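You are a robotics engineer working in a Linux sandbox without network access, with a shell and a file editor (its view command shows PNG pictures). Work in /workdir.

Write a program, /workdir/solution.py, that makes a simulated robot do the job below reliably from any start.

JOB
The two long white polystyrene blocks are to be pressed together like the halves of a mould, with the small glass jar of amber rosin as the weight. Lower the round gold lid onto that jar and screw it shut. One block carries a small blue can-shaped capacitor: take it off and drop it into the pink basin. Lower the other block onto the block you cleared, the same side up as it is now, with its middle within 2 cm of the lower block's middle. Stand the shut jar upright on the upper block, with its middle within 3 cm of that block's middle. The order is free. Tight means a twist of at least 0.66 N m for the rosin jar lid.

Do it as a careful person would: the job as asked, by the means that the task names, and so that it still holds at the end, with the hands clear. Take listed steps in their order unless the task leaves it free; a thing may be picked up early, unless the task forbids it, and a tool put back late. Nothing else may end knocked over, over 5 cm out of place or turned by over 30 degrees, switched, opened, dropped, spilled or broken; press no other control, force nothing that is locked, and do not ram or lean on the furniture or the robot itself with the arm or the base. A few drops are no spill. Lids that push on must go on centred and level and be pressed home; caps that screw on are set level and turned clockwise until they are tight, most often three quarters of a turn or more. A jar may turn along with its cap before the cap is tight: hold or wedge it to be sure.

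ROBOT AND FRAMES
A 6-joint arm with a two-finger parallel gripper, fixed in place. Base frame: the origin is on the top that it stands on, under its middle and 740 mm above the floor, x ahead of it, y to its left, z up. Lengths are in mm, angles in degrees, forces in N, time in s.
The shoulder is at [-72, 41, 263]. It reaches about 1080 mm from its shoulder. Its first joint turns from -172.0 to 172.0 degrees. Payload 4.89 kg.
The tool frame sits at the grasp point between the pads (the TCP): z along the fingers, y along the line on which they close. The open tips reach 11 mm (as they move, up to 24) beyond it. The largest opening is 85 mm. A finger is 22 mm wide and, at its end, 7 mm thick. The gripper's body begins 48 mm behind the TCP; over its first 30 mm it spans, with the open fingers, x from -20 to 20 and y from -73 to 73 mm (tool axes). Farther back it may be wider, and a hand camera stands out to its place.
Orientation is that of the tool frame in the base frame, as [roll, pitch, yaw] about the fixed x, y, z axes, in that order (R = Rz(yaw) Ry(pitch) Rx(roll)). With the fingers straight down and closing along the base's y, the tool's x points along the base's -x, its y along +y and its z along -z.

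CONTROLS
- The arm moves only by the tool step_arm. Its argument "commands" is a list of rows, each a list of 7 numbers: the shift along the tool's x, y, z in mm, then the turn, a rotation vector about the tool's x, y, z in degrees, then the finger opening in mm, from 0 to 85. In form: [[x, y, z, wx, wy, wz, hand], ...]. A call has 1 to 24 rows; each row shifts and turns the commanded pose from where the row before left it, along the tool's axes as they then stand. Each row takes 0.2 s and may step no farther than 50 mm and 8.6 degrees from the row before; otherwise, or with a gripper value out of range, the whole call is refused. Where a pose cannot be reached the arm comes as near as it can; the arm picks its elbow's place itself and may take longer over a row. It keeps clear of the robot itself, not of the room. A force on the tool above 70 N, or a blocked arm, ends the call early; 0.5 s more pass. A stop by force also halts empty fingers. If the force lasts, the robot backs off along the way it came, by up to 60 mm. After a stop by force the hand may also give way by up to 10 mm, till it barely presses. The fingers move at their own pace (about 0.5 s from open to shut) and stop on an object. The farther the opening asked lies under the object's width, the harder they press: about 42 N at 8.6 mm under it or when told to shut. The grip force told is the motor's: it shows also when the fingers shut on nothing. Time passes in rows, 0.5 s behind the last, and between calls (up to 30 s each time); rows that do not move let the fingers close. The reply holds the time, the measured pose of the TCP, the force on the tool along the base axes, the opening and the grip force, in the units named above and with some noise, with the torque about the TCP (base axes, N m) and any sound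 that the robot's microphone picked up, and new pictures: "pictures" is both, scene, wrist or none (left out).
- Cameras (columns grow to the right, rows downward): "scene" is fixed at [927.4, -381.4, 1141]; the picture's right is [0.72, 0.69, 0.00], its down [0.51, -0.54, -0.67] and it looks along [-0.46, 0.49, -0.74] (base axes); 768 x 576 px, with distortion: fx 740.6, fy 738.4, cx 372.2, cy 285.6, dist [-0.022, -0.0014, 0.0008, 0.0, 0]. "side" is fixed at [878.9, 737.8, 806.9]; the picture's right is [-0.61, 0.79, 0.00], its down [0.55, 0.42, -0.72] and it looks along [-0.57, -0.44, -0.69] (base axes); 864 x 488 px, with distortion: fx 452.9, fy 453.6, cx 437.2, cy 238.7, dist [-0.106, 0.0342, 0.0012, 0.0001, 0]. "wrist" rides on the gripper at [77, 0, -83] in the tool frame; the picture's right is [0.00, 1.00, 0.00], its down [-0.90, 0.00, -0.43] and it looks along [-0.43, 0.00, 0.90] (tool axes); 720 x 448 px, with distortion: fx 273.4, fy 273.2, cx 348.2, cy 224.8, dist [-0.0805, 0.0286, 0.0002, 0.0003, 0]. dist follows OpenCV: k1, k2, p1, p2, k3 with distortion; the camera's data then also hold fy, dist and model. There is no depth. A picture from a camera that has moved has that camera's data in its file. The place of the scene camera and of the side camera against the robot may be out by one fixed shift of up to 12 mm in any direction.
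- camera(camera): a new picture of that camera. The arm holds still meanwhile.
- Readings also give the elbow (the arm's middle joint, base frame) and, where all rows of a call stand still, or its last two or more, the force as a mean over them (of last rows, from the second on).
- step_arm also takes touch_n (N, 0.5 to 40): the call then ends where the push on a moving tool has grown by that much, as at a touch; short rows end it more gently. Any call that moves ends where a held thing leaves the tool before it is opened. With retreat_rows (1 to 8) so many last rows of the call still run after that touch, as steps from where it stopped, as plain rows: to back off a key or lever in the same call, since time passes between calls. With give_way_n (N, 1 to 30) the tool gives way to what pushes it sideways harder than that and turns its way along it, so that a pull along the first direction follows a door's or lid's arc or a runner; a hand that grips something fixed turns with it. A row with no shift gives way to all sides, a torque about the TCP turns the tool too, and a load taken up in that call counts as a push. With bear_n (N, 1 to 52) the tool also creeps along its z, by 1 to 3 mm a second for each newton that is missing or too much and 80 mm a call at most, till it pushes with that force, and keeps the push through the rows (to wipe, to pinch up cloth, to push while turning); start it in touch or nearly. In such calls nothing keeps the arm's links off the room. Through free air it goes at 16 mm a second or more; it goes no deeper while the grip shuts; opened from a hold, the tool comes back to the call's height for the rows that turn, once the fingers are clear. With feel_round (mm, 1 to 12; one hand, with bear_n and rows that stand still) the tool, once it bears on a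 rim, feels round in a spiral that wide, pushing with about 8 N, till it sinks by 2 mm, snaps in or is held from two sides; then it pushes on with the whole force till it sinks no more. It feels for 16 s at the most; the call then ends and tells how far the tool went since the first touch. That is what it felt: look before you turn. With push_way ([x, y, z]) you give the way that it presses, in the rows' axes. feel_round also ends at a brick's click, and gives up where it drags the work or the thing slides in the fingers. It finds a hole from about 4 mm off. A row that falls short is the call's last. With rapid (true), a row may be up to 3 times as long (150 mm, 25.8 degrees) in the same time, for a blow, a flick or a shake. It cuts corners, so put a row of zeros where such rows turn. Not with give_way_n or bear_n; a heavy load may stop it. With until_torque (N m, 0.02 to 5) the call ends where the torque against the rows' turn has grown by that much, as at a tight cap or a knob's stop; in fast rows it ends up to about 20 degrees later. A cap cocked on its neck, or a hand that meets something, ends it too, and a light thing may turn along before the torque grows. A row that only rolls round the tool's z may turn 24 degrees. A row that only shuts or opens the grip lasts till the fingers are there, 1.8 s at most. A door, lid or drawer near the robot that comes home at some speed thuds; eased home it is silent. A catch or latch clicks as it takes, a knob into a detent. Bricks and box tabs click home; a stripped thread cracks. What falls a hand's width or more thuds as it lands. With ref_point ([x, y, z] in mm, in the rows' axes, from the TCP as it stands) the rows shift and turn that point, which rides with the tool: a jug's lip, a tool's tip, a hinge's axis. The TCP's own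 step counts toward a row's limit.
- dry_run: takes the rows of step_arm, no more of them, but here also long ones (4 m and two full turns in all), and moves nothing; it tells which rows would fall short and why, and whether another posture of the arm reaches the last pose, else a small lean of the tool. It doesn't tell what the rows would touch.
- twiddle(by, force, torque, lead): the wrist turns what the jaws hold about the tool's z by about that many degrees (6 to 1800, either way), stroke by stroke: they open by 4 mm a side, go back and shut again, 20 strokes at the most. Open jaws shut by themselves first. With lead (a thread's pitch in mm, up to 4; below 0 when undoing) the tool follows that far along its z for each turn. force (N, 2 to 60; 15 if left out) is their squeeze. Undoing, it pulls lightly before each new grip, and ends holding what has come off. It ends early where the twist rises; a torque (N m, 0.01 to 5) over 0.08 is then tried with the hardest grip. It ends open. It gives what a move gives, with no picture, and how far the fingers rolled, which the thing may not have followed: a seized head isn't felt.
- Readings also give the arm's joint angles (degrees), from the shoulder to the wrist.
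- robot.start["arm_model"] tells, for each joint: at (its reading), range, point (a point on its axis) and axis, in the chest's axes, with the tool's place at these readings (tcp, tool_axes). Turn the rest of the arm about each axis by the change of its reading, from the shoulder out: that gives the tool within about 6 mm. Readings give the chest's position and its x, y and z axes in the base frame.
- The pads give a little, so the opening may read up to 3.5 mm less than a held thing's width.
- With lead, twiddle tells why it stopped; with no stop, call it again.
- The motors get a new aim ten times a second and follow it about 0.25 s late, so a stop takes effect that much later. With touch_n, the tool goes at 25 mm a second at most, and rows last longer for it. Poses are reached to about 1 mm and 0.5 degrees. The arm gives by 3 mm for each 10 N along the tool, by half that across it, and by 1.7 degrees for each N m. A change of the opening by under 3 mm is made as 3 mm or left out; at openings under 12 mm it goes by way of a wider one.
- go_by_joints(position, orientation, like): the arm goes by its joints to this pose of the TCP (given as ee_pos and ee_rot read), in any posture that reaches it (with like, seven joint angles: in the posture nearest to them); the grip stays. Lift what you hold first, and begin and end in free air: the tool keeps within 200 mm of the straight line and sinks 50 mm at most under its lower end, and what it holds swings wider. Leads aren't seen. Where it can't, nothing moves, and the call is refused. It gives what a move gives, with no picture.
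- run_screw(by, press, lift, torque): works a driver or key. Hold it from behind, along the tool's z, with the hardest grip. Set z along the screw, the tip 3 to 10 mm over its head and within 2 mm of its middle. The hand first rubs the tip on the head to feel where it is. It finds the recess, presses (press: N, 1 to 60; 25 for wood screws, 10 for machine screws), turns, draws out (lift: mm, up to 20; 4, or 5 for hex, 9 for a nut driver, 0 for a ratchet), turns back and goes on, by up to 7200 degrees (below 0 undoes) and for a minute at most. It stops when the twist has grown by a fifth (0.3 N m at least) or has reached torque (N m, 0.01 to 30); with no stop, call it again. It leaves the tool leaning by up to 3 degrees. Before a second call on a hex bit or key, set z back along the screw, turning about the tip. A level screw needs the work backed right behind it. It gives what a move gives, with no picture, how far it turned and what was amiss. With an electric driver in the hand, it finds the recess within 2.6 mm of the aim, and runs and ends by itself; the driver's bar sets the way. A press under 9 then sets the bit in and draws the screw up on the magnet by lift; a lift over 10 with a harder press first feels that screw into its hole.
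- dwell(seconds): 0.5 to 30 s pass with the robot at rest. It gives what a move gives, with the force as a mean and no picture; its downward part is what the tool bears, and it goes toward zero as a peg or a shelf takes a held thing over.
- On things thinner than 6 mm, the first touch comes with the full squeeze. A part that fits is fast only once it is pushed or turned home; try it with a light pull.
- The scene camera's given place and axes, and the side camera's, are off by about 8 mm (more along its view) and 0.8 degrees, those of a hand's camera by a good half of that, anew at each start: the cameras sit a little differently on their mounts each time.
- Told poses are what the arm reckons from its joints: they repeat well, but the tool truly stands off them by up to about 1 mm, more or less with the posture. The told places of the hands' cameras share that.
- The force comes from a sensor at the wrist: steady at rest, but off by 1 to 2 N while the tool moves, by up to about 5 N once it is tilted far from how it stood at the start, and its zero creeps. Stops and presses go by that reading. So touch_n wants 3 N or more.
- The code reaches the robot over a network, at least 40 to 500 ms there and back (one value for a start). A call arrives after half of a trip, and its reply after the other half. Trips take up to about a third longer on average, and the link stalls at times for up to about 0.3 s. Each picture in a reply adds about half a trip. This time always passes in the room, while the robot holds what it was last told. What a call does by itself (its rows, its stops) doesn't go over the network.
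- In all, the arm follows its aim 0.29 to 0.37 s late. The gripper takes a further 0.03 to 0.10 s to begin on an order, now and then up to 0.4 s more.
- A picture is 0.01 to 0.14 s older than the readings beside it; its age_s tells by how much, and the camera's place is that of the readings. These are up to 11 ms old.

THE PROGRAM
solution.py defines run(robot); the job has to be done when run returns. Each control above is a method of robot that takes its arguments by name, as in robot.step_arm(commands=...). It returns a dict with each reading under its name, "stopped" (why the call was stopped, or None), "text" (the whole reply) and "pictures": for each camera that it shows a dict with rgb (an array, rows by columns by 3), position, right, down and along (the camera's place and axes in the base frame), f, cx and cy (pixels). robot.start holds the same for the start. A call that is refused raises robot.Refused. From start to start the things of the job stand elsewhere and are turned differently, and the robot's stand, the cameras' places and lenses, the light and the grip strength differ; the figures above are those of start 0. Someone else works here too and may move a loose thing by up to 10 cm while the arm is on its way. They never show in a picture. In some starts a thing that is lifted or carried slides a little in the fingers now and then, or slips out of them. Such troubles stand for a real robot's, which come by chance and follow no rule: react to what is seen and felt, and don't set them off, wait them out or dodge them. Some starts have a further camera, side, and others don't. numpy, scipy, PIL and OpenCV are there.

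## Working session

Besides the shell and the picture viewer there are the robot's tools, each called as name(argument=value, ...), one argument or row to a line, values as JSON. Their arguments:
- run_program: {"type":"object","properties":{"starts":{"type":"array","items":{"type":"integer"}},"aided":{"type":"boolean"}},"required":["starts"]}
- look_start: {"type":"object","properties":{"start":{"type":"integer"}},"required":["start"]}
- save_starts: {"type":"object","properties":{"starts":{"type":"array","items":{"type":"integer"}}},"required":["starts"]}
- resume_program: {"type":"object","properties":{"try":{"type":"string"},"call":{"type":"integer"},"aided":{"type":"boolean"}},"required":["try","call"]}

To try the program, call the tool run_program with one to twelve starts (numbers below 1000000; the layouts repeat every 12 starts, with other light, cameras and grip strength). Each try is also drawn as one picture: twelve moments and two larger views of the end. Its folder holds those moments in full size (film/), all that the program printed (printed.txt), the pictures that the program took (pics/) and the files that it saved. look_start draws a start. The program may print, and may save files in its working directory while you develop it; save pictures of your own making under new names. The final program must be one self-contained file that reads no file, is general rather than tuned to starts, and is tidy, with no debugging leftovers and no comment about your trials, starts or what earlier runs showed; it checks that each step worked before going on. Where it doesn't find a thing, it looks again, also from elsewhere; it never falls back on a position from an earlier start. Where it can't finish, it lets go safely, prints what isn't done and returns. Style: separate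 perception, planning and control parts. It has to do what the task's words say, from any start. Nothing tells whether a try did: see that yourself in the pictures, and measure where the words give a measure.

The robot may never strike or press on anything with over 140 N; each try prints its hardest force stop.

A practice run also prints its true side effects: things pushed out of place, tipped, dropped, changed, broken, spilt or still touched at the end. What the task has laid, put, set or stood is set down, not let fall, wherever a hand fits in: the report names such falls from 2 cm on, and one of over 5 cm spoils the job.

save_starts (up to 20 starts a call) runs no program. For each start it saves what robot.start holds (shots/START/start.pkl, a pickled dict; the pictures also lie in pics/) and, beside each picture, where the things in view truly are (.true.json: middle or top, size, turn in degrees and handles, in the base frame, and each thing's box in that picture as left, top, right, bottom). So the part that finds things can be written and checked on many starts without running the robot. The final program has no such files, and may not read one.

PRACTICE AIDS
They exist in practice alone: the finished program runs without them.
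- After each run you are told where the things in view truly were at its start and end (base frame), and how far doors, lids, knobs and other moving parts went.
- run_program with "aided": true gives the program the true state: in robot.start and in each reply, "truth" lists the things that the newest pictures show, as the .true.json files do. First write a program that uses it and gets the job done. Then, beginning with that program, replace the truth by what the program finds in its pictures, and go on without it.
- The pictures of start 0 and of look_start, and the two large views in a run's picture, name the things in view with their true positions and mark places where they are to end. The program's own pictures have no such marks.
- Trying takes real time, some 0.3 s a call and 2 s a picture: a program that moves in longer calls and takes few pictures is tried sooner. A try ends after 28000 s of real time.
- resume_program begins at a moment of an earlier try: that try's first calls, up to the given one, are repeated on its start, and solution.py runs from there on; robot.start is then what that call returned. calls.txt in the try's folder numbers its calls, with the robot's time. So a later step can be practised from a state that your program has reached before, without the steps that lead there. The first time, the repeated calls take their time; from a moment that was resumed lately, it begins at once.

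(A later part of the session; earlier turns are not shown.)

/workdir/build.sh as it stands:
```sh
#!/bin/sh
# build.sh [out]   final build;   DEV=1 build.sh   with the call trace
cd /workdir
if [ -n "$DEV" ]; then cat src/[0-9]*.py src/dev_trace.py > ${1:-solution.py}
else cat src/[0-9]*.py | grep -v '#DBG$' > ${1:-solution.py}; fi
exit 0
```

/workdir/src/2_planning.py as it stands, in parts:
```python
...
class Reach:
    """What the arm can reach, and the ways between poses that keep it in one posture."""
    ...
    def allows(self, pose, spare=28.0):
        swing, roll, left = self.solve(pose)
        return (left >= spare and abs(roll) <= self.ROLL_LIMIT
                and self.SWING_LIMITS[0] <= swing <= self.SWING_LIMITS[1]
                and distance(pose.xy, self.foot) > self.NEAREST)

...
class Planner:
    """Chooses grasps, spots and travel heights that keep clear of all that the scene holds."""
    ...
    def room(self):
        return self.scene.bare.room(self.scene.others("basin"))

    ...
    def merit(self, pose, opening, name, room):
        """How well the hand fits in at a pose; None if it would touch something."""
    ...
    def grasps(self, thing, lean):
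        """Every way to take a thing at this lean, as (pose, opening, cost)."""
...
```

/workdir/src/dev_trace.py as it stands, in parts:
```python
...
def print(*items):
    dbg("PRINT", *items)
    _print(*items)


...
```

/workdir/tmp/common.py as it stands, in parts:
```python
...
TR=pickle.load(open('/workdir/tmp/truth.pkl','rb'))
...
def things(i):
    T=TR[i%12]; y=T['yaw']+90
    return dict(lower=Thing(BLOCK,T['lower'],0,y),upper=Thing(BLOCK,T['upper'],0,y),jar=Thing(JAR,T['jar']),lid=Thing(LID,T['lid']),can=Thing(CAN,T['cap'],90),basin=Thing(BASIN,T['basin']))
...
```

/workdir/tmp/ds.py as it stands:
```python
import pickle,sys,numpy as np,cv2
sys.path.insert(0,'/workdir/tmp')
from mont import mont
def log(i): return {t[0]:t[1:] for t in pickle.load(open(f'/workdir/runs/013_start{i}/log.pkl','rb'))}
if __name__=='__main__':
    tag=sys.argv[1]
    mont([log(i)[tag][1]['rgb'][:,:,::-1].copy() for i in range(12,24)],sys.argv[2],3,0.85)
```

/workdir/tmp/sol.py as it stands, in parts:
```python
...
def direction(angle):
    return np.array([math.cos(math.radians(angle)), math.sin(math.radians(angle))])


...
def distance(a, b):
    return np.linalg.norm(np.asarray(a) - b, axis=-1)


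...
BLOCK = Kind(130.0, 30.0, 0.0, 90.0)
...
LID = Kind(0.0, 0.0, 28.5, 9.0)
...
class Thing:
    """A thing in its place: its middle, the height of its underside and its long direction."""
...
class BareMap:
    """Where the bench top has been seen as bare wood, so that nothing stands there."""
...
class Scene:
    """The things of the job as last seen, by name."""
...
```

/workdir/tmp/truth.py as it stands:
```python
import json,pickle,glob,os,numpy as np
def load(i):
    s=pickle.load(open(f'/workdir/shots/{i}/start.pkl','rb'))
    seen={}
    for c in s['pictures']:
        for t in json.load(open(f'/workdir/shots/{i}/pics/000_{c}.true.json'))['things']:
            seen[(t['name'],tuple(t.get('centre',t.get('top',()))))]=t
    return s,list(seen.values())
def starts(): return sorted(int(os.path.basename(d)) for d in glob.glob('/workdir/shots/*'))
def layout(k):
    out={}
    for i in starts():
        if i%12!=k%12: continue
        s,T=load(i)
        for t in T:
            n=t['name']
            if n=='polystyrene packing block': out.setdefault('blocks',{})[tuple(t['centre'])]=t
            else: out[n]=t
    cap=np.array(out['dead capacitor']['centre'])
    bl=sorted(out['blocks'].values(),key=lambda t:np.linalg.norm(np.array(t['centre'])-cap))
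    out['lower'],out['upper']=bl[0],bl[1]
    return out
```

```bash
cd /workdir && cat tmp/fl.py tmp/tr.py tmp/flip.py tmp/ed.py tmp/lint.py && python tmp/fl.py 058 | head -120
```

```text
import sys,glob,re
for d in sorted(glob.glob(f'/workdir/runs/{sys.argv[1]}_*')):
    out=[]
    for l in open(d+'/trace.txt'):
        if l.startswith('#'):
            t=l[1:].strip()
            if t.startswith('probe'): out.append('up' if 'True' in t else 'DOWN')
            elif t.startswith(('HOOK','PRINT','run down')): out.append(t.replace('PRINT ','')[:90])
            elif t.startswith('top') and abs(float(t.split()[1]))>1.8: out.append(t)
        else:
            if re.search('LEANT|SHORT|blocked',l): out.append('!!'+l.split()[0]+' '+l[re.search('LEANT|SHORT|blocked',l).start():].strip()[:90])
            if 'turn_lid_over>grip' in l: out.append('regrip '+re.search(r'o=([\d.]+)',l)[1])
    print(d.split('_')[-1],' | '.join(out))
"""compact trace: tr.py run [from [to]]"""
import sys,re,glob
d=glob.glob(f'/workdir/runs/{sys.argv[1]}*')[0]
a=int(sys.argv[2]) if len(sys.argv)>2 else 1; b=int(sys.argv[3]) if len(sys.argv)>3 else 9999
last={}; n=0
for l in open(d+'/trace.txt'):
    if l.startswith('#'):
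        if a<=n<=b: print(l.rstrip()[:200])
        continue
    n=int(l.split()[0]); head,rest=l.rstrip().split(': ',1)
    names=head.split()[-1].split('>')
    if rest.startswith(('wrist','scene','side')):
        cam=rest.split()[0]; items=rest[len(cam)+1:].split('; '); ch=[]
        for it in items:
            if it and it not in last: ch.append(it.replace('.0','').replace('polystyre','B').replace('dead capa','C').replace('rosin jar','J').replace('scrap bas','S')); last[it]=1
        rest=cam+' '+'; '.join(ch)
    else:
        rest=re.sub(r"stopped in row (\d+): the ",r"STOP\1 ",rest).replace(', ',',').replace("'",'')[:175]
    if a<=n<=b: print(n,'>'.join(names[1:][-3:]),rest)

_take_lid = Job.take_lid
def _flip_first(self):
    if not hasattr(self, "flipped"):
        self.flipped = True
        dbg("HOOK flip")
        self.turn_lid_over()
        dbg("HOOK done")
    _take_lid(self)
Job.take_lid = _flip_first
def sub(p,old,new):
    s=open(p).read()
    assert s.count(old)==1,(p,old,s.count(old))
    open(p,'w').write(s.replace(old,new))
def span(p,a,b):
    s=open(p).read(); i=s.index(a); return s[i:s.index(b,i)]
H,V,P,C,J=('/workdir/src/'+n for n in('0_head.py','1_perception.py','2_planning.py','3_control.py','4_job.py'))
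import ast,re,sys
src=open('/workdir/solution.py').read(); T=ast.parse(src)
words=re.findall(r'[A-Za-z_]\w*',src)
from collections import Counter
C=Counter(words)
for n in ast.walk(T):
    if isinstance(n,(ast.FunctionDef,ast.ClassDef)) and C[n.name]<2 and not n.name.startswith('__'): print('unused def',n.name)
    if isinstance(n,ast.Name) and isinstance(n.ctx,ast.Store) and C[n.id]<2: print('unused name',n.id)
    if isinstance(n,ast.Attribute) and isinstance(n.ctx,ast.Store) and C[n.attr]<2: print('unused attr',n.attr)
    if isinstance(n,ast.FunctionDef):
        loads={x.id for x in ast.walk(n) if isinstance(x,ast.Name) and isinstance(x.ctx,ast.Load)}
        for a in n.args.args:
            if a.arg not in loads and a.arg!='self': print('unused arg',n.name,a.arg)
        for x in ast.walk(n):
            if isinstance(x,ast.Name) and isinstance(x.ctx,ast.Store) and x.id not in loads and x.id!='_': print('unused local',n.name,x.id)
L=src.split('\n'); print(len(L),'lines; >100:',sum(len(l)>100 for l in L),'max',max(map(len,L)))
for i,l in enumerate(L):
    if len(l)>100: print(i+1,len(l),l.strip()[:60])
start212 HOOK flip | regrip 56.3 | HOOK done | DOWN | regrip 56.8 | up | run down 100 -1.8 | The job is done.
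start213 HOOK flip | regrip 56.4 | HOOK done | DOWN | regrip 56.8 | up | run down 88 -1.2 | The job is done.
start214 HOOK flip | regrip 56.8 | HOOK done | DOWN | shut_jar: the lid did not come to rest where it should | DOWN | regrip 56.8 | up | run down 86 2.6 | !!209 SHORT  row 10 (row 10: the arm would meet the robot's body; short by 4.0 mm and 0.0 degree | !!217 SHORT  row 7 (row 7: the arm would meet the robot's body; short by 6.0 mm and 0.0 degrees) | The job is done.
start215 HOOK flip | regrip 56.9 | HOOK done | DOWN | regrip 56.9 | up | run down 88 -1.2 | The job is done.
start216 shut_jar: the fingers did not get round the jar | HOOK flip | regrip 56.4 | HOOK done | DOWN | regrip 56.8 | up | run down 98 -1.2 | The job is done.
start217 shut_jar: a move was cut short (stopped in row 5: the held thing left the tool; the comman | HOOK flip | shut_jar: there is no room to grip the lid | run down 89 -0.9 | The job is done.
start218 shut_jar: the fingers did not get round the jar | HOOK flip | regrip 56.8 | HOOK done | DOWN | regrip 56.5 | up | run down 108 -1.8 | The job is done.
start219 HOOK flip | regrip 56.5 | HOOK done | DOWN | regrip 56.5 | up | shut_jar: the lid did not come to rest where it should | up | run down 89 -1.1 | The job is done.
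start220 HOOK flip | regrip 56.5 | HOOK done | DOWN | regrip 56.5 | up | run down 84 -1.3 | The job is done.
start221 HOOK flip | regrip 56.8 | HOOK done | DOWN | regrip 56.5 | up | run down 83 -1.2 | The job is done.
start222 HOOK flip | regrip 56.2 | HOOK done | DOWN | regrip 47.5 | DOWN | regrip 56.6 | up | run down 108 -1.3 | The job is done.
start223 HOOK flip | regrip 48.5 | HOOK done | DOWN | regrip 56.8 | up | run down 99 -2.0 | The job is done.
```

```bash
cd /workdir && ls runs | tail -30; cat src/dev_trace.py
```

```text
048_start216
048_start217
048_start218
048_start219
048_start220
048_start221
048_start222
048_start223
049_start223
050_start223
051_start223
052_start223
053_start223
054_start223
055_start221
056_start220
056_start223
057_start223
058_start212
058_start213
058_start214
058_start215
058_start216
058_start217
058_start218
058_start219
058_start220
058_start221
058_start222
058_start223


# ---- development trace (not part of the final program) ----
import inspect as _inspect
import time as _time
_run = run


_FILE = []


def dbg(*items):
    if _FILE:
        _FILE[0].write("#   " + " ".join(map(str, items)) + "\n")
        _FILE[0].flush()


_print = print


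def print(*items):
    dbg("PRINT", *items)
    _print(*items)


FAULTS = {}
_JOB = []
_init = Job.__init__


def _new_init(self, robot):
    _init(self, robot)
    _JOB[:] = [self]


Job.__init__ = _new_init
_JARS = [(448, 497), (197, 737), (960, 105), (421, 481), (469, 532), (786, 93), (459, 583), (590, -715), (563, 404), (813, 58), (113, 644), (791, -95)]


def _fault(traced, commands, options):
    """FAULTS[layout] = list of [thing, function on the stack, row]: the fingers open at that row."""
    if not FAULTS or not _JOB or not _JOB[0].hold:
        return None
    if not hasattr(traced, "faults"):
        t = traced.start["truth"]
        t = t["things"] if isinstance(t, dict) else t
        jar = [x["centre"][:2] for x in t if x["name"] == "rosin jar"][0]
        traced.faults = [list(f) for f in FAULTS.get(int(np.argmin(distance(_JARS, jar))), [])]
    names = [f.function for f in _inspect.stack(0)]
    for f in traced.faults:
        if f[0] == _JOB[0].hold.name and f[1] in names:
            traced.faults.remove(f)
            k = min(f[2], len(commands))
            dbg("FAULT", f)
            return commands[:k] + [r[:6] + [85.0] for r in (commands[k:k + 1] + [[0.0] * 7] * 3)[:3]]


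class _Traced:
    def __init__(self, robot):
        self._robot, self.start, self.Refused = robot, robot.start, robot.Refused
        self._n = 0
        self._file = open("trace.txt", "w")
        self._cpu = _time.process_time()
        _FILE[:] = [self._file]

    def _note(self, text):
        names = [f.function for f in _inspect.stack(0)[2:] if f.filename.endswith("solution.py")]
        names = [n for n in names if n not in ("send", "picture", "attempt", "run", "<lambda>")]
        cpu = _time.process_time() - self._cpu
        self._n += 1
        self._file.write(f"{self._n:3d} cpu{cpu:4.1f} {'>'.join(names[::-1])}: {text}\n")
        self._file.flush()
        self._cpu = _time.process_time()

    def step_arm(self, commands, **options):
        fault = _fault(self, commands, options)
        if fault:
            commands = fault
        r = self._robot.step_arm(commands=commands, **options)
        if fault:
            r["stopped"] = "the held thing left the tool (INJECTED)"
        self._note(f"t={r['time_s']} n={len(commands)} {options or ''} p={r['ee_pos']} r={r['ee_rot']} F={r['contact_force']} "
                   f"Tz={r['torque'][2]} o={r['opening']}/{r['grasp_force']} {(r['stopped'] or '')[:50]}"
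                   + (" LEANT " + r['text'].split('leant')[1][:40].replace("\n", " ") if 'leant' in r['text'] else "")
                   + (" SHORT " + r['text'].split('out of reach')[1][35:130].replace("\n", " ") if 'out of reach' in r['text'] else "")
                   + (" SOUND " + str(r.get('sound') or r.get('sounds') or r.get('heard')) if ('sound' in r['text'] or 'heard' in r['text'] or 'thud' in r['text']) else ""))
        return r

    def camera(self, camera):
        r = self._robot.camera(camera=camera)
        truth = r.get("truth")
        text = camera
        if truth:
            things = truth["things"] if isinstance(truth, dict) else truth
            text += " " + "; ".join(f"{t['name'][:9]} {t.get('centre')} y{t.get('yaw')} t{t.get('tilt')}" for t in things
                                    if any(k in t['name'] for k in ('jar', 'capac', 'block', 'basin')))
        self._note(text)
        return r


def run(robot):
    _run(_Traced(robot))
```

```bash
cd /workdir && for s in 214 219; do echo == $s; grep -n "did not come" runs/058_start$s/trace.txt; n=$(grep -B3 "did not come" runs/058_start$s/trace.txt | grep -v '^#' | tail -1 | awk '{print $1}'); python tmp/tr.py 058_start$s $((n-12)) $((n+9)); done
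```

```text
== 214
128:#   PRINT shut_jar: the lid did not come to rest where it should
110 let_go>set_opening>rest t=200.2 n=3  p=[-31.2,793.9,19.6] r=[180.0,-0.2,-90.1] F=[0.0,-0.8,0.5] Tz=-0.01 o=68.5/0.0
111 let_go>rise>move t=201.5 n=2  p=[-31.1,793.4,58.2] r=[180.0,-0.2,-90.1] F=[0.2,-0.7,-0.5] Tz=-0.05 o=68.8/0.1
112 take>set_opening>rest t=203.1 n=3  p=[-31.2,793.5,58.4] r=[180.0,-0.2,-90.1] F=[0.2,-0.6,-0.6] Tz=-0.05 o=85.1/0.1
113 examine>travel>move t=204.4 n=2  p=[-31.3,793.9,114.2] r=[180.0,-0.2,-90.1] F=[0.0,-0.5,-0.2] Tz=-0.01 o=85.1/0.0
114 take>examine>view wrist J [-31, 793, 5] y87 t180
115 take>travel>move t=208.9 n=16  p=[-24.1,795.1,55.1] r=[179.8,-53.9,-179.4] F=[-0.4,0.7,0.7] Tz=0.08 o=68.5/0.1
116 take>settle>move t=209.9 n=1  p=[-23.4,794.0,55.0] r=[179.8,-53.8,-179.9] F=[-0.1,0.5,0.2] Tz=0.07 o=68.5/0.0
117 take>reach_round_lid>feel_down t=213.5 n=13 {touch_n: 4.0} p=[-24.4,793.9,18.7] r=[-179.9,-54.3,179.9] F=[-0.7,0.6,0.8] Tz=0.07 o=68.5/0.4 STOP13 force on the tool changed b
118 reach_round_lid>rise>move t=214.5 n=1  p=[-24.7,793.7,20.7] r=[-179.9,-54.3,179.8] F=[-0.6,1.1,0.3] Tz=0.12 o=68.5/0.1
119 grip>set_opening>rest t=216.8 n=3  p=[-24.8,793.7,20.5] r=[-179.9,-54.3,179.9] F=[-0.9,0.9,-0.2] Tz=0.09 o=56.8/29.2
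120 turn_lid_over>rise>move t=218.0 n=2  p=[-24.7,793.5,50.6] r=[-179.9,-54.3,179.8] F=[-0.4,1.1,-0.1] Tz=0.11 o=56.8/29.8
121 lower_onto>travel>move t=226.1 n=24  p=[-17.1,786.6,65.2] r=[-179.8,36.1,-29.7] F=[-0.2,0.5,0.8] Tz=0.02 o=56.3/28.9
122 turn_lid_over>lower_onto>feel_down t=229.1 n=11 {touch_n: 5.0} p=[-17.4,786.4,32.4] r=[-179.7,36.1,-30.1] F=[0.0,0.7,3.4] Tz=0.07 o=56.3/28.6
#   PRINT shut_jar: the lid did not come to rest where it should
123 rest t=230.5 n=3  p=[-17.3,786.4,32.3] r=[-179.7,36.1,-30.1] F=[0.2,1.0,3.8] Tz=0.06 o=56.3/28.6
124 rise>move t=231.5 n=1  p=[-17.4,785.9,46.4] r=[179.9,35.6,-30.3] F=[0.0,0.6,0.0] Tz=0.02 o=56.3/28.7
125 lower_onto>travel>move t=237.2 n=24  p=[-24.6,794.1,50.4] r=[-179.6,-54.6,179.8] F=[-1.0,0.9,0.1] Tz=0.1 o=56.3/28.6
126 lower_onto>feel_down t=239.7 n=11 {touch_n: 5.0} p=[-24.8,794.1,24.3] r=[179.3,-54.3,-179.7] F=[-0.5,0.9,0.4] Tz=0.12 o=56.3/28.5 STOP9 force on the tool changed by
127 let_go>set_opening>rest t=241.3 n=3  p=[-24.8,794.2,24.4] r=[179.3,-54.3,-179.7] F=[-0.8,0.9,0.5] Tz=0.12 o=68.5/0.1
128 let_go>rise>move t=242.5 n=2  p=[-25.1,793.3,63.6] r=[-179.9,-54.2,-179.9] F=[-0.4,0.9,0.3] Tz=0.1 o=68.5/0.0
129 move t=244.7 n=6  p=[-24.6,793.7,269.3] r=[-179.7,-54.3,179.8] F=[-0.2,0.8,-0.3] Tz=0.07 o=68.5/0.1
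130 examine>travel>move t=248.1 n=13  p=[20.9,668.0,211.5] r=[-179.9,-0.3,-98.1] F=[0.4,-0.5,0.3] Tz=-0.01 o=85.1/0.1
131 make_room_for_jar>examine>view wrist J [-30, 794, 5] y80 t180
== 219
148:#   PRINT shut_jar: the lid did not come to rest where it should
129 take>set_opening>rest t=237.8 n=3  p=[550.9,464.6,62.7] r=[179.9,0.1,-150.0] F=[0.0,0.1,-0.6] Tz=0.0 o=85.0/0.0
130 examine>travel>move t=239.1 n=2  p=[551.6,465.5,115.3] r=[-179.9,0.0,-150.1] F=[0.4,0.3,-0.2] Tz=0.0 o=85.0/0.1
131 take>examine>view wrist 
132 take>travel>move t=240.7 n=2  p=[551.4,464.4,53.3] r=[-179.9,-0.1,-150.1] F=[0.2,0.6,0.2] Tz=0.02 o=68.0/0.2
133 take>reach_round_lid>feel_down t=244.0 n=13 {touch_n: 4.0} p=[550.7,465.2,16.6] r=[-179.9,-0.1,-150.0] F=[0.2,-0.1,1.6] Tz=0.02 o=68.0/0.1 STOP13 force on the tool changed b
134 reach_round_lid>rise>move t=245.0 n=1  p=[550.4,465.3,19.5] r=[-179.9,-0.1,-150.0] F=[-0.5,0.5,0.0] Tz=0.02 o=68.0/0.0
135 grip>set_opening>rest t=247.4 n=3  p=[550.5,465.3,19.7] r=[179.9,0.3,-149.5] F=[0.1,0.4,-0.1] Tz=0.01 o=56.9/26.2
136 examine>travel>move t=251.6 n=17  p=[363.7,529.7,125.5] r=[179.6,0.0,-40.1] F=[0.3,1.0,-0.4] Tz=0.0 o=56.9/25.2
137 screw_lid_on>examine>view wrist J [363, 530, 115] y-38 t1
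138 lower_onto>travel>move t=253.8 n=5  p=[421.5,479.7,76.3] r=[-179.7,0.3,-40.1] F=[0.0,0.6,0.1] Tz=0.02 o=56.9/26.1
139 lower_onto>settle>move t=254.9 n=1  p=[422.2,480.8,77.5] r=[179.9,0.2,-40.1] F=[-0.3,0.5,0.1] Tz=0.01 o=56.9/25.2
140 lower_onto>settle>move t=255.9 n=1  p=[421.7,480.0,77.2] r=[179.9,0.2,-40.1] F=[0.3,0.6,0.1] Tz=0.0 o=56.9/25.9
141 screw_lid_on>lower_onto>feel_down t=258.7 n=10 {touch_n: 3.5} p=[421.9,479.0,51.9] r=[-179.7,0.8,-40.1] F=[-0.3,0.7,1.4] Tz=0.02 o=56.9/25.3
#   PRINT shut_jar: the lid did not come to rest where it should
142 rest t=260.2 n=3  p=[421.9,479.0,51.9] r=[-179.7,0.8,-40.1] F=[-0.5,0.7,1.3] Tz=0.01 o=56.9/25.5
143 rise>move t=261.2 n=1  p=[421.5,478.9,65.8] r=[179.8,0.7,-40.1] F=[0.1,0.7,-0.4] Tz=0.0 o=56.9/25.9
144 lower_onto>travel>move t=265.2 n=16  p=[551.1,465.8,50.5] r=[-179.9,0.2,-149.4] F=[-0.1,0.6,0.7] Tz=0.04 o=56.9/25.3
145 lower_onto>settle>move t=266.3 n=1  p=[550.6,465.2,49.1] r=[-179.9,0.2,-149.3] F=[0.7,0.4,0.4] Tz=0.01 o=56.9/24.9
146 lower_onto>settle>move t=267.3 n=1  p=[550.6,465.2,50.5] r=[179.8,0.7,-149.8] F=[0.1,0.9,0.2] Tz=0.01 o=56.9/25.3
147 lower_onto>settle>move t=268.3 n=1  p=[549.7,465.9,49.1] r=[-179.9,0.2,-149.3] F=[0.1,0.4,0.3] Tz=0.01 o=56.9/25.8
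148 lower_onto>feel_down t=271.1 n=11 {touch_n: 5.0} p=[551.5,465.0,19.8] r=[-180.0,0.2,-149.8] F=[0.5,0.8,0.7] Tz=0.02 o=56.9/25.6 STOP11 force on the tool changed b
149 let_go>set_opening>rest t=272.7 n=3  p=[551.5,465.0,19.7] r=[-179.9,0.2,-149.8] F=[0.4,0.8,0.0] Tz=0.01 o=68.4/0.2
150 let_go>rise>move t=273.9 n=2  p=[551.2,465.1,58.5] r=[-179.9,0.2,-149.8] F=[0.5,1.0,-0.2] Tz=-0.01 o=68.4/0.0
```

```bash
cd /workdir && for s in 216 218; do echo == $s; n=$(grep -B3 "did not get round" runs/058_start$s/trace.txt | grep -v '^#' | tail -1 | awk '{print $1}'); python tmp/tr.py 058_start$s $((n-9)) $((n+8)); done
```

```text
== 216
56 examine>travel>move t=127.9 n=3  p=[431.0,-14.8,300.7] r=[-179.8,0.2,93.9] F=[-0.3,0.2,0.1] Tz=-0.01 o=85.2/0.1
57 look_into_basin>examine>view wrist C [397, -3, 22] y103 t0
#   litter 3800.0 4436.0
58 examine>travel>move t=133.4 n=16  p=[448.9,497.5,211.5] r=[179.9,0.0,-140.2] F=[0.0,0.1,0.1] Tz=-0.01 o=85.2/0.0
59 make_room_for_jar>examine>view wrist 
60 examine>travel>move t=139.8 n=21  p=[449.3,497.4,123.7] r=[180.0,-0.2,60.1] F=[-0.1,0.2,-0.1] Tz=0.01 o=85.2/0.0
61 take>examine>view wrist 
62 take>travel>move t=142.0 n=1  p=[447.9,496.5,83.7] r=[180.0,-0.2,60.2] F=[-0.4,0.1,-0.2] Tz=0.02 o=85.2/0.1
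63 shift_to_free_spot>take>feel_down t=146.6 n=17 {touch_n: 4.0} p=[447.9,496.3,24.0] r=[-179.8,0.3,59.7] F=[-0.1,0.2,-0.1] Tz=0.0 o=85.2/0.0
64 grip>set_opening>rest t=148.5 n=3  p=[447.9,496.4,23.9] r=[179.8,0.5,59.7] F=[-0.2,0.5,0.3] Tz=0.01 o=55.3/0.0
65 take>set_opening>rest t=150.5 n=3  p=[447.9,496.4,23.9] r=[179.8,0.5,59.7] F=[-0.2,0.4,0.4] Tz=0.0 o=84.3/0.1
#   PRINT shut_jar: the fingers did not get round the jar
66 move t=153.1 n=7  p=[447.4,495.2,270.3] r=[-179.8,0.2,59.7] F=[-0.3,0.1,-0.4] Tz=-0.01 o=84.3/0.0
67 examine>travel>move t=158.5 n=21  p=[448.1,496.5,211.8] r=[-179.9,0.1,-140.2] F=[-0.3,-0.1,0.3] Tz=0.0 o=84.3/0.0
68 make_room_for_jar>examine>view wrist J [504, 561, 21] y-140 t0
69 examine>travel>move t=161.0 n=2  p=[504.5,560.7,210.5] r=[-179.9,-0.5,-139.2] F=[-0.3,-0.4,-0.7] Tz=-0.01 o=84.3/0.1
70 make_room_for_jar>examine>view wrist 
#   HOOK flip
71 examine>travel>move t=164.0 n=4  p=[616.5,545.5,115.3] r=[179.8,0.1,-150.1] F=[-0.1,0.3,-0.2] Tz=0.0 o=84.3/0.0
72 take>examine>view wrist 
73 take>travel>move t=166.5 n=2  p=[616.3,544.4,53.5] r=[179.9,0.2,-150.1] F=[-0.2,0.4,0.2] Tz=0.01 o=68.3/0.0
== 218
36 drop_into_basin>set_opening>rest t=65.1 n=3  p=[477.4,-286.1,48.7] r=[-180.0,-0.4,48.7] F=[0.0,0.0,0.2] Tz=0.03 o=40.5/0.2
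37 drop_into_basin>rise>move t=66.8 n=4  p=[477.8,-285.2,192.0] r=[179.9,-0.4,48.7] F=[0.5,0.2,0.4] Tz=-0.01 o=40.5/0.0
38 examine>travel>move t=68.2 n=3  p=[494.9,-314.1,299.8] r=[179.9,0.2,48.7] F=[0.2,0.1,0.1] Tz=0.0 o=85.2/0.1
39 look_into_basin>examine>view wrist C [479, -284, 22] y62 t0
#   litter 3692.0 4068.0
40 examine>travel>move t=72.9 n=17  p=[923.8,99.3,211.0] r=[-179.8,-0.4,177.6] F=[0.6,0.5,0.3] Tz=0.0 o=85.2/0.1
41 make_room_for_jar>examine>view wrist 
42 examine>travel>move t=76.3 n=10  p=[961.0,104.2,125.5] r=[-179.6,10.4,-104.6] F=[0.7,0.4,0.0] Tz=0.03 o=85.2/0.2
43 take>examine>view wrist 
44 take>travel>move t=77.8 n=1  p=[960.4,103.0,85.6] r=[179.7,10.1,-105.3] F=[0.4,0.0,0.5] Tz=0.03 o=85.2/0.1
45 shift_to_free_spot>take>feel_down t=80.3 n=17 {touch_n: 4.0} p=[960.2,103.1,52.4] r=[-180.0,9.9,-105.3] F=[1.2,0.4,1.1] Tz=0.02 o=85.2/0.0 STOP9 force on the tool changed by
#   PRINT shut_jar: the fingers did not get round the jar
46 move t=82.3 n=6  p=[950.9,102.9,269.9] r=[-179.7,9.9,-105.3] F=[0.7,0.0,0.0] Tz=0.01 o=85.2/0.1
47 examine>travel>move t=85.2 n=10  p=[923.3,98.8,210.8] r=[-179.8,-0.2,178.1] F=[0.3,-0.2,1.2] Tz=0.01 o=85.2/0.0
48 make_room_for_jar>examine>view wrist J [900, 88, 21] y-98 t0
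49 examine>travel>move t=86.7 n=1  p=[900.5,88.1,210.7] r=[179.7,0.1,176.7] F=[0.5,0.9,0.8] Tz=0.0 o=85.2/0.1
50 make_room_for_jar>examine>view wrist 
#   HOOK flip
51 examine>travel>move t=89.2 n=6  p=[1022.5,-50.8,118.3] r=[-179.8,19.9,165.2] F=[0.0,0.9,1.8] Tz=-0.02 o=85.2/0.0
52 take>examine>view wrist 
53 take>travel>move t=90.9 n=2  p=[1020.7,-50.8,56.2] r=[-179.8,19.9,165.3] F=[0.0,1.0,1.1] Tz=-0.01 o=68.5/0.1
```

```bash
cd /workdir && grep -h "lid on" runs/05*/trace.txt runs/04*/trace.txt 2>/dev/null | awk '{print $NF}' | tr -d '][' | sort -n | tr '\n' ' '; echo; grep -h "screw_lid_on>lower_onto>feel_down" runs/058*/trace.txt | sed 's/.*t=/t=/' | cut -c1-200; python tmp/tr.py 058_start219 160 178; ls runs/058_start219/pics | head -50
```

```text
-1.6 -1.6 -1.5 -1.1 -0.6 -0.4 -0.4 -0.4 -0.4 -0.4 -0.4 -0.3 -0.3 -0.3 -0.3 -0.3 -0.3 -0.2 -0.2 -0.2 -0.2 -0.2 -0.2 -0.2 -0.2 -0.2 -0.2 -0.2 -0.1 -0.1 -0.1 -0.1 -0.1           0.1 0.1 0.1 0.1 0.2 0.2 0.2 0.2 0.2 0.3 4.1 4.3 4.5 4.6 4.8 4.9 4.9 5.1 5.1 5.2 5.2 5.3 5.3 5.3 5.4 5.4 5.4 5.4 5.4 5.4 5.4 5.4 5.5 5.5 5.5 5.5 5.5 5.5 5.5 5.6 5.6 5.6 5.6 5.6 5.6 5.6 5.7 5.7 5.7 
t=257.1 n=10 {'touch_n': 3.5} p=[496.0, 446.1, 61.2] r=[-179.8, -0.1, -46.8] F=[0.2, -0.3, 0.5] Tz=0.01 o=56.8/24.7 stopped in row 7: the force on the tool changed by
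t=240.1 n=10 {'touch_n': 3.5} p=[814.1, 56.4, 60.7] r=[-179.8, 0.0, -86.2] F=[0.6, -0.1, 1.2] Tz=0.02 o=56.4/34.2 stopped in row 6: the force on the tool changed by
t=351.6 n=10 {'touch_n': 3.5} p=[19.6, 666.7, 59.4] r=[-180.0, 0.5, 1.7] F=[0.7, -0.1, 0.6] Tz=-0.01 o=56.3/30.0 stopped in row 7: the force on the tool changed by
t=308.3 n=10 {'touch_n': 3.5} p=[822.4, -13.0, 60.7] r=[-179.9, -0.5, -91.2] F=[-0.4, 0.7, 0.5] Tz=0.03 o=56.9/21.6 stopped in row 6: the force on the tool changed by
t=361.5 n=10 {'touch_n': 3.5} p=[504.3, 562.4, 61.7] r=[-179.7, -0.3, -39.3] F=[-0.5, 0.0, 1.0] Tz=0.0 o=56.4/24.2 stopped in row 6: the force on the tool changed by
t=177.0 n=10 {'touch_n': 3.5} p=[76.7, 802.5, 55.4] r=[180.0, -0.2, -0.8] F=[0.6, 0.7, 0.9] Tz=0.0 o=56.6/27.7 stopped in row 9: the force on the tool changed by
t=258.8 n=10 {'touch_n': 3.5} p=[899.9, 88.0, 54.2] r=[-179.7, 0.2, -83.0] F=[-0.2, 0.6, 1.2] Tz=0.0 o=56.8/29.1 stopped in row 10: the force on the tool changed b
t=258.7 n=10 {'touch_n': 3.5} p=[421.9, 479.0, 51.9] r=[-179.7, 0.8, -40.1] F=[-0.3, 0.7, 1.4] Tz=0.02 o=56.9/25.3 
t=308.5 n=10 {'touch_n': 3.5} p=[421.1, 480.3, 54.8] r=[-179.9, 0.0, -40.2] F=[-0.1, 0.3, 0.7] Tz=0.03 o=56.9/26.7 stopped in row 10: the force on the tool changed b
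t=261.2 n=10 {'touch_n': 3.5} p=[468.7, 533.9, 60.0] r=[-179.8, 0.0, -39.1] F=[0.0, -0.3, 0.5] Tz=0.03 o=56.8/30.0 stopped in row 6: the force on the tool changed by
t=249.8 n=10 {'touch_n': 3.5} p=[786.1, 93.9, 55.1] r=[-180.0, 0.2, -83.3] F=[-0.5, 0.4, 2.3] Tz=0.0 o=56.8/30.1 stopped in row 10: the force on the tool changed b
t=285.5 n=10 {'touch_n': 3.5} p=[458.1, 582.5, 60.6] r=[-180.0, 0.5, -35.8] F=[-0.1, -0.1, 1.2] Tz=0.01 o=56.6/24.1 stopped in row 7: the force on the tool changed by
t=256.1 n=10 {'touch_n': 3.5} p=[640.0, -637.3, 60.1] r=[179.9, -0.1, -136.8] F=[0.7, 0.1, 0.9] Tz=0.02 o=56.8/24.2 stopped in row 7: the force on the tool changed by
160 examine>travel>move t=289.0 n=2  p=[552.6,464.5,114.9] r=[179.7,0.0,-150.5] F=[0.4,0.8,-0.1] Tz=0.01 o=85.3/0.0
161 take>examine>view wrist J [553, 466, 5] y-149 t0
162 take>travel>move t=290.6 n=2  p=[552.4,464.0,53.4] r=[-179.9,-0.3,-149.9] F=[-0.2,0.4,0.4] Tz=0.03 o=68.0/0.0
163 take>reach_round_lid>feel_down t=294.0 n=13 {touch_n: 4.0} p=[553.2,464.9,16.5] r=[-180.0,-0.2,-150.4] F=[-0.1,0.4,1.2] Tz=0.02 o=68.4/0.3 STOP13 force on the tool changed b
164 reach_round_lid>rise>move t=295.1 n=1  p=[552.9,464.9,19.6] r=[-179.9,-0.2,-150.4] F=[0.1,0.1,-0.1] Tz=-0.01 o=68.4/0.0
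165 grip>set_opening>rest t=296.7 n=3  p=[553.0,464.7,19.8] r=[180.0,0.2,-150.5] F=[-0.3,1.2,0.1] Tz=0.0 o=56.9/26.2
166 examine>travel>move t=301.0 n=17  p=[362.7,528.6,124.1] r=[-179.9,0.1,-40.2] F=[0.5,1.0,0.3] Tz=0.0 o=56.9/26.5
167 screw_lid_on>examine>view wrist J [363, 529, 109] y-38 t0
168 lower_onto>travel>move t=302.9 n=4  p=[421.1,480.8,77.6] r=[-179.9,0.1,-40.2] F=[0.0,0.6,0.2] Tz=0.01 o=56.9/26.7
169 lower_onto>settle>move t=303.9 n=1  p=[421.7,480.6,77.6] r=[-179.9,0.1,-40.2] F=[0.5,0.8,0.2] Tz=0.02 o=56.9/26.2
170 lower_onto>settle>move t=304.9 n=1  p=[420.8,479.9,76.6] r=[179.6,0.0,-39.7] F=[0.1,0.9,-0.2] Tz=0.01 o=56.9/26.1
171 lower_onto>settle>move t=305.9 n=1  p=[421.4,481.0,77.5] r=[180.0,0.6,-40.2] F=[-0.4,0.4,0.0] Tz=0.01 o=56.9/26.6
172 screw_lid_on>lower_onto>feel_down t=308.5 n=10 {touch_n: 3.5} p=[421.1,480.3,54.8] r=[-179.9,0.0,-40.2] F=[-0.1,0.3,0.7] Tz=0.03 o=56.9/26.7 STOP10 force on the tool changed b
#   lid on [-0.1 -0.2 -0.4]
173 screw_lid_on>run_down>rest t=310.1 n=3 {bear_n: 8} p=[421.2,480.4,54.7] r=[-179.8,0.0,-40.2] F=[-2.2,-1.6,10.2] Tz=0.02 o=56.9/26.4
174 screw_lid_on>run_down t=314.1 n=21 {bear_n: 17,until_torque: 0.13} p=[422.6,480.6,54.1] r=[-179.7,0.4,-128.7] F=[-0.1,-0.4,0.5] Tz=0.0 o=56.9/26.8 STOP12 torque grew by the amount a
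#   run down 89 -1.1
175 screw_lid_on>set_opening>rest t=315.7 n=3  p=[422.6,480.6,54.0] r=[-179.7,0.4,-128.5] F=[0.0,0.4,0.1] Tz=0.02 o=76.3/0.1
176 screw_lid_on>rise>move t=316.9 n=2  p=[422.8,481.2,83.2] r=[179.8,0.3,-128.5] F=[0.0,0.9,0.2] Tz=0.0 o=76.3/0.1
177 examine>travel>move t=318.6 n=4  p=[421.4,479.6,213.8] r=[-179.7,0.2,-139.6] F=[0.3,0.5,-0.1] Tz=-0.01 o=76.3/0.0
178 examine>view wrist J [423, 481, 21] y-54 t0; J [423, 481, 39] y-127 t0
000_scene.json
000_scene.png
000_side.json
000_side.png
000_wrist.json
000_wrist.png
001_wrist.json
001_wrist.png
002_scene.json
002_scene.png
003_side.json
003_side.png
004_wrist.json
004_wrist.png
007_wrist.json
007_wrist.png
008_wrist.json
008_wrist.png
009_scene.json
009_scene.png
010_side.json
010_side.png
011_wrist.json
011_wrist.png
014_wrist.json
014_wrist.png
016_wrist.json
016_wrist.png
019_wrist.json
019_wrist.png
021_wrist.json
021_wrist.png
024_wrist.json
024_wrist.png
026_wrist.json
026_wrist.png
029_wrist.json
029_wrist.png
031_wrist.json
031_wrist.png
034_wrist.json
034_wrist.png
035_scene.json
035_scene.png
036_side.json
036_side.png
037_wrist.json
037_wrist.png
039_wrist.json
039_wrist.png
```

```bash
cd /workdir && cat tmp/stress.py; n=$(grep -B3 "no room to grip" runs/058_start217/trace.txt | grep -v '^#' | tail -1 | awk '{print $1}'); python tmp/tr.py 058_start217 $((n-14)) $((n+3))
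```

```text
from common import *
from multiprocessing import Pool
import collections
votes=np.load('bare.npy'); U=BareMap(np.zeros(2)); bare0=(votes>0.42)|((votes>0.1)&(U.cells[...,0]>-420)&(U.cells[...,0]<0)&(np.abs(U.cells[...,1])<140))
st=pickle.load(open('/workdir/shots/0/start.pkl','rb')); R=Reach(st)
def one(seed):
    g=np.random.default_rng(seed)
    d=g.choice(eval(os.environ.get("DS","[520,570,620,670,720,770]"))); a=g.choice([0,45,90,-45]); Rm=np.array([direction(a),direction(a+90)]); low=d*direction(a)
    W=lambda x,y: low+np.array([x,y],float)@Rm
    while True:
        j=np.array([g.uniform(64,300),g.uniform(-200,110)])
        if distance(j,[250,-50])>64 and distance(W(*j),R.foot)<960: break
    ux=min(g.uniform(350,470)-d,-85)
    S=Scene(); T=S.things
    T.update(L=Thing(BLOCK,low,0,a+90),U=Thing(BLOCK,W(ux,g.uniform(-15,45)),0,a+90),jar=Thing(JAR,W(*j)),lid=Thing(LID,W(250,-50)),basin=Thing(BASIN,W(-260,-295)),can=Thing(CAN,low,90.))
    S.bare=BareMap(low); S.bare.bare=U.lookup(bare0,(S.bare.cells-low)@Rm.T)
    for n in('U','jar'): S.bare.bare&=T[n].gap(S.bare.cells)>5
    P=Planner(S,R); log=[]; stage=''
    def take(n):
        pose,o=P.grasp(n); h=Hold(n,T[n],pose,o)
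        if pose.lean: log.append(f'{n}lean{pose.lean}')
        del T[n]; return h
    def shift(n,turning):
        h=take(n); p=P.release(h,P.free_spots(n,h.thing,turning),0.0); T[n]=replace(h.thing_at(p),z=0.0); log.append(n+'shift')
        S.bare.bare|=U.lookup(bare0,(S.bare.cells-low)@Rm.T)&(h.thing.gap(S.bare.cells)<8)&(T[n].gap(S.bare.cells)>5)
    room=lambda: P.slack('jar',T['jar'].kind,T['jar'].xy,True)>-4
    try:
        stage='can'; take('can')
        stage='jarroom'
        if not room(): shift('jar',True)
        if not room(): raise Setback('still no room')
        stage='lid'
        if P.grasp('lid')[0].lean: shift('lid',False)
        if os.environ.get('FLIP'):
            stage='flip'; shift('lid',True)
            pose,o=P.grasp('lid',steep=True); h=Hold('lid',T['lid'],pose,o); del T['lid']
            e=P.on_edge(h); room_=P.room()
            def exposed(p):
                pts=P.arm_points(p,o); off=S.bare.lookup(room_,pts[:,:2])<=0
                return int(pts[off,2].min(initial=99)//20*20)
            log[:]=[f'flip{exposed(pose)}/{exposed(e)}']
            T['lid']=Thing(LID,h.solid_at(e).centre[:2])
            if P.grasp('lid')[0].lean: log.append('again'); shift('lid',False)
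        h=take('lid')
        if h.pose.lean: raise Setback('lid lean')
        stage='seat'
        if not room(): raise Setback('no room')
        p=R.rolled_to(Pose(T['jar'].xy,125.,0.),-100.)
        sp=[R.solve(q)[2] for q in (p.camera_over(),replace(p,z=55.),R.rolled_to(replace(p,z=145.),-30))]
        if min(sp)<15: raise Setback(f'spare {np.round(sp)}')
        T['jar']=replace(T['jar'],kind=SHUT_JAR)
        stage='stack'; h=take('U'); p=P.release(h,[low],90.,(a+90,a+270)); T['U']=replace(h.thing_at(p),z=90.)
        stage='weigh'; h=take('jar'); p=P.release(h,[T['U'].xy],180.,(a,a+180))
    except Setback as e:
        return seed,False,f'{stage}: {e} d{d} a{a} jar{np.round(j)} ux{ux:.0f} {log}'
    return seed,True,' '.join(log)
if __name__=='__main__':
    with Pool(os.cpu_count()) as p: res=p.map(one,range(int(sys.argv[1])))
    print(collections.Counter(r[2] for r in res if r[1]).most_common(20))
    bad=[r for r in res if not r[1]]; print(len(bad),'bad of',len(res))
    for r in bad[:30]: print(r[0],r[2])
71 take>examine>view wrist 
72 take>travel>move t=134.1 n=2  p=[50.0,921.7,55.5] r=[-179.8,10.5,-105.0] F=[1.0,-0.4,0.2] Tz=0.04 o=68.0/0.1
73 take>reach_round_lid>feel_down t=137.6 n=13 {touch_n: 4.0} p=[50.5,920.9,18.4] r=[179.9,9.8,-105.0] F=[0.5,-0.1,2.2] Tz=0.03 o=68.0/0.2 STOP13 force on the tool changed b
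74 reach_round_lid>rise>move t=138.6 n=1  p=[50.4,921.0,21.4] r=[179.8,9.8,-105.1] F=[-0.2,0.7,0.0] Tz=0.01 o=68.0/0.1
75 grip>set_opening>rest t=140.2 n=3  p=[50.4,921.0,21.4] r=[179.8,9.8,-105.1] F=[-0.1,0.5,0.1] Tz=0.01 o=56.6/22.4
76 lower_onto>travel>move t=143.0 n=9  p=[-14.4,855.1,51.2] r=[-179.7,9.6,-75.2] F=[0.8,-0.1,0.4] Tz=0.03 o=56.6/22.6
77 lower_onto>settle>move t=144.0 n=1  p=[-14.5,855.0,51.0] r=[179.9,10.2,-74.7] F=[0.9,-0.1,0.9] Tz=0.03 o=56.6/22.3
78 lower_onto>settle>move t=145.0 n=1  p=[-13.6,855.3,51.9] r=[179.8,9.8,-75.2] F=[0.4,-0.6,-0.2] Tz=0.02 o=56.6/22.1
79 lower_onto>settle>move t=146.0 n=1  p=[-13.3,856.1,50.8] r=[-179.7,9.6,-75.2] F=[-0.1,-0.8,0.3] Tz=-0.01 o=56.6/22.2
80 shift_to_free_spot>lower_onto>feel_down t=148.9 n=11 {touch_n: 5.0} p=[-13.9,855.3,21.4] r=[179.8,9.8,-74.7] F=[1.1,-0.4,1.4] Tz=0.03 o=56.6/22.2 STOP11 force on the tool changed b
81 let_go>set_opening>rest t=150.5 n=3  p=[-14.0,855.3,21.4] r=[179.8,9.8,-74.7] F=[0.4,-0.6,0.6] Tz=0.02 o=68.0/0.0
82 let_go>rise>move t=151.7 n=2  p=[-13.9,855.2,59.9] r=[179.8,9.8,-74.7] F=[0.1,-0.1,-0.5] Tz=0.0 o=68.0/0.0
83 take>set_opening>rest t=153.3 n=3  p=[-13.9,855.2,59.9] r=[179.8,9.8,-74.7] F=[0.7,-0.3,-0.1] Tz=0.01 o=85.1/0.1
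84 examine>travel>move t=154.8 n=3  p=[-14.8,854.5,115.0] r=[-179.6,0.0,-74.7] F=[0.7,0.3,-0.1] Tz=-0.01 o=85.1/0.2
85 take>examine>view wrist J [-14, 854, 5] y-60 t0
#   PRINT shut_jar: there is no room to grip the lid
86 move t=156.7 n=4  p=[-13.9,855.1,270.6] r=[179.9,0.2,-74.7] F=[0.1,0.3,-0.2] Tz=-0.01 o=85.1/0.1
87 examine>travel>move t=158.3 n=4  p=[76.3,802.2,210.5] r=[179.9,-0.1,-100.8] F=[0.2,0.1,1.1] Tz=0.0 o=85.1/0.0
88 make_room_for_jar>examine>view wrist 
```

```bash
cd /workdir && cat tmp/common.py | head -20; nproc; DEV=1 ./build.sh tmp/sol.py; cd tmp && time FLIP=1 timeout 550 python stress.py 120
```

```text
import sys,pickle,time,os
os.system('/workdir/build.sh /workdir/tmp/sol.py')
sys.path.insert(0,'/workdir/tmp')
from sol import *
import sol
from truth import load
from ds import log,mont
TR=pickle.load(open('/workdir/tmp/truth.pkl','rb'))
np.set_printoptions(precision=1,sign="+",floatmode="fixed",suppress=True,linewidth=170)
def hand(st):
    R=Rotation.from_euler('xyz',st['ee_rot'],degrees=True).as_matrix(); w=st['opening']/2; t=11
    B=[((0,0,-63),(20,73,15))]+[b for s in(-1,1) for b in (((0,s*(w+4),t-19),(11,4,19)),((0,s*(w+12),t-50),(14,14,12)))]
    return [Solid(R@np.array(c)+st['ee_pos'],R,np.array(h,float)) for c,h in B]
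def wview(entry,mount=np.zeros(6)):
    st,p,T=entry; return View(p,mount,hand(st))
def things(i):
    T=TR[i%12]; y=T['yaw']+90
    return dict(lower=Thing(BLOCK,T['lower'],0,y),upper=Thing(BLOCK,T['upper'],0,y),jar=Thing(JAR,T['jar']),lid=Thing(LID,T['lid']),can=Thing(CAN,T['cap'],90),basin=Thing(BASIN,T['basin']))
def draw(v,ths=(),z=1,edges=True):
    im=cv2.resize(np.ascontiguousarray(v.picture['rgb'][:,:,::-1]),None,fx=z,fy=z,interpolation=cv2.INTER_CUBIC)
2
[('flip20/80', 52), ('flip20/60', 31), ('flip20/40', 8), ('flip40/60', 5), ('flip40/80', 2), ('flip40/40', 1)]
21 bad of 120
0 lid: there is no room to grip the lid d770 a90 jar[+128.0 -187.0] ux-418 ['jarlean-10', 'jarshift']
7 lid: there is no room to grip the lid d770 a90 jar[+117.0 -107.0] ux-315 ['jarshift']
15 lid: there is no room to grip the lid d770 a90 jar[+75.0 -23.0] ux-402 ['jarshift']
16 flip: there is no room to grip the lid d670 a90 jar[+166.0 -171.0] ux-278 ['jarshift', 'lidlean-10', 'lidshift', 'lidshift']
20 flip: there is no room to grip the lid d770 a45 jar[+173.0 -162.0] ux-357 ['jarlean-10', 'jarshift', 'lidlean25', 'lidshift', 'lidshift']
22 flip: there is no room to grip the lid d720 a45 jar[+111.0 -173.0] ux-292 ['jarshift', 'lidlean-10', 'lidshift', 'lidshift']
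26 flip: there is no room to grip the lid d770 a45 jar[+119.0 -179.0] ux-334 ['jarshift', 'lidlean25', 'lidshift', 'lidshift']
39 lid: there is no room to grip the lid d770 a90 jar[+136.0  -20.0] ux-325 ['jarlean-10', 'jarshift']
43 flip: there is no room to grip the lid d670 a90 jar[ +74.0 -194.0] ux-219 ['jarshift', 'lidlean-10', 'lidshift', 'lidshift']
45 lid: there is no room to grip the lid d770 a90 jar[+175.0  +51.0] ux-316 ['jarlean15', 'jarshift']
52 lid: there is no room to grip the lid d770 a90 jar[+66.0 -29.0] ux-304 ['jarshift']
59 flip: there is no room to grip the lid d720 a90 jar[+153.0 -142.0] ux-351 ['jarshift', 'lidlean20', 'lidshift', 'lidshift']
71 flip: there is no room to grip the lid d770 a45 jar[+188.0  +36.0] ux-344 ['jarlean-10', 'jarshift', 'lidlean25', 'lidshift', 'lidshift']
73 flip: there is no room to grip the lid d720 a45 jar[+136.0 -117.0] ux-252 ['jarshift', 'lidlean-10', 'lidshift', 'lidshift']
78 flip: there is no room to grip the lid d720 a45 jar[+140.0  -20.0] ux-289 ['lidlean-10', 'lidshift', 'lidshift']
80 lid: there is no room to grip the lid d770 a90 jar[ +68.0 -189.0] ux-349 ['jarshift']
86 lid: there is no room to grip the lid d770 a90 jar[+105.0   -9.0] ux-375 ['jarshift']
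87 flip: there is no room to grip the lid d670 a90 jar[+249.0 -147.0] ux-262 ['jarlean-10', 'jarshift', 'lidlean-10', 'lidshift', 'lidshift']
89 lid: there is no room to grip the lid d770 a90 jar[+69.0 -33.0] ux-312 ['jarshift']
99 lid: there is no room to grip the lid d770 a90 jar[+122.0 -104.0] ux-373 ['jarshift']
115 flip: there is no room to grip the lid d670 a90 jar[+258.0 -200.0] ux-306 ['jarlean-10', 'jarshift', 'lidlean-10', 'lidshift', 'lidshift']
real	2m52.091s
user	5m8.218s
sys	0m20.549s
```

```bash
cd /workdir/tmp && cat > d.py <<'E'
from common import *
st=pickle.load(open('/workdir/shots/0/start.pkl','rb')); R=Reach(st)
print(R.foot,R.hub)
for s in range(12):
    try:
        q=pickle.load(open(f'/workdir/shots/{s}/start.pkl','rb')); r=Reach(q); T=TR[s]
        print(s,r.foot,r.hub[2],T['lower'],T['lid'],round(distance(T['lid'],r.foot)))
    except Exception as e: print(s,e)
for a in (0,45,90,-45):
    Rm=np.array([direction(a),direction(a+90)]); low=770*direction(a); lid=low+np.array([250,-50])@Rm
    S=Scene(); S.things.update(L=Thing(BLOCK,low,0,a+90),lid=Thing(LID,lid)); S.bare=BareMap(low); S.bare.bare[:]=True
    P=Planner(S,R); room=P.room()
    print('a',a,round(distance(lid,R.foot)))
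    for lean in (10,15,20,25,30,35,40,45,50):
        ok=[];n=0
        for l in (lean,-lean):
            for pose,o,c in P.grasps(S.things['lid'],l):
                if R.allows(pose):
                    n+=1
                    if P.merit(pose,o,'lid',room) is not None: ok.append(pose)
        print('  ',lean,n,len(ok))
E
python d.py
```

```text
[+59.9  -0.2] [ +59.9   -0.2 +262.9]
0 [+59.9  -0.2] 262.9 [+403.0 +403.0] [+615.0 +545.0] 778
1 [+59.9  -0.1] 263.1 [  +0.0 +670.0] [ +50.0 +920.0] 920
2 [+59.8  -0.1] 263.1 [+770.0   +0.0] [+1020.0   -50.0] 961
3 [+60.1  +0.1] 263.0 [+368.0 +368.0] [+580.0 +509.0] 728
4 [+60.1  +0.0] 263.0 [+368.0 +368.0] [+580.0 +509.0] 728
5 [+60.1  -0.1] 263.0 [+670.0   +0.0] [+920.0  -50.0] 861
6 [+60.0  +0.0] 262.9 [+403.0 +403.0] [+615.0 +545.0] 778
7 [+60.1  +0.0] 262.9 [+544.0 -544.0] [+686.0 -757.0] 982
8 [+60.0  +0.1] 263.1 [+368.0 +368.0] [+580.0 +509.0] 728
9 [+60.0  +0.0] 263.1 [+570.0   +0.0] [+820.0  -50.0] 762
10 [+59.9  +0.0] 263.0 [  +0.0 +520.0] [ +50.0 +770.0] 770
11 [+59.9  -0.1] 262.9 [+670.0   +0.0] [+920.0  -50.0] 862
a 0 961
   10 0 0
   15 0 0
   20 16 16
   25 20 20
   30 24 24
   35 24 24
   40 24 8
   45 28 4
   50 28 4
a 45 978
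   10 0 0
   15 0 0
   20 0 0
   25 12 12
   30 16 16
   35 20 20
   40 24 8
   45 24 4
   50 24 0
a 90 1020
   10 0 0
   15 0 0
   20 0 0
   25 0 0
   30 0 0
   35 0 0
   40 6 0
   45 8 0
   50 12 0
a -45 982
   10 0 0
   15 0 0
   20 0 0
   25 8 8
   30 16 16
   35 20 20
   40 20 4
   45 22 4
   50 22 0/workdir/tmp/sol.py:525: RuntimeWarning: overflow encountered in multiply
  return self.CELL * cv2.distanceTransform(free, cv2.DIST_L2, 5)
```

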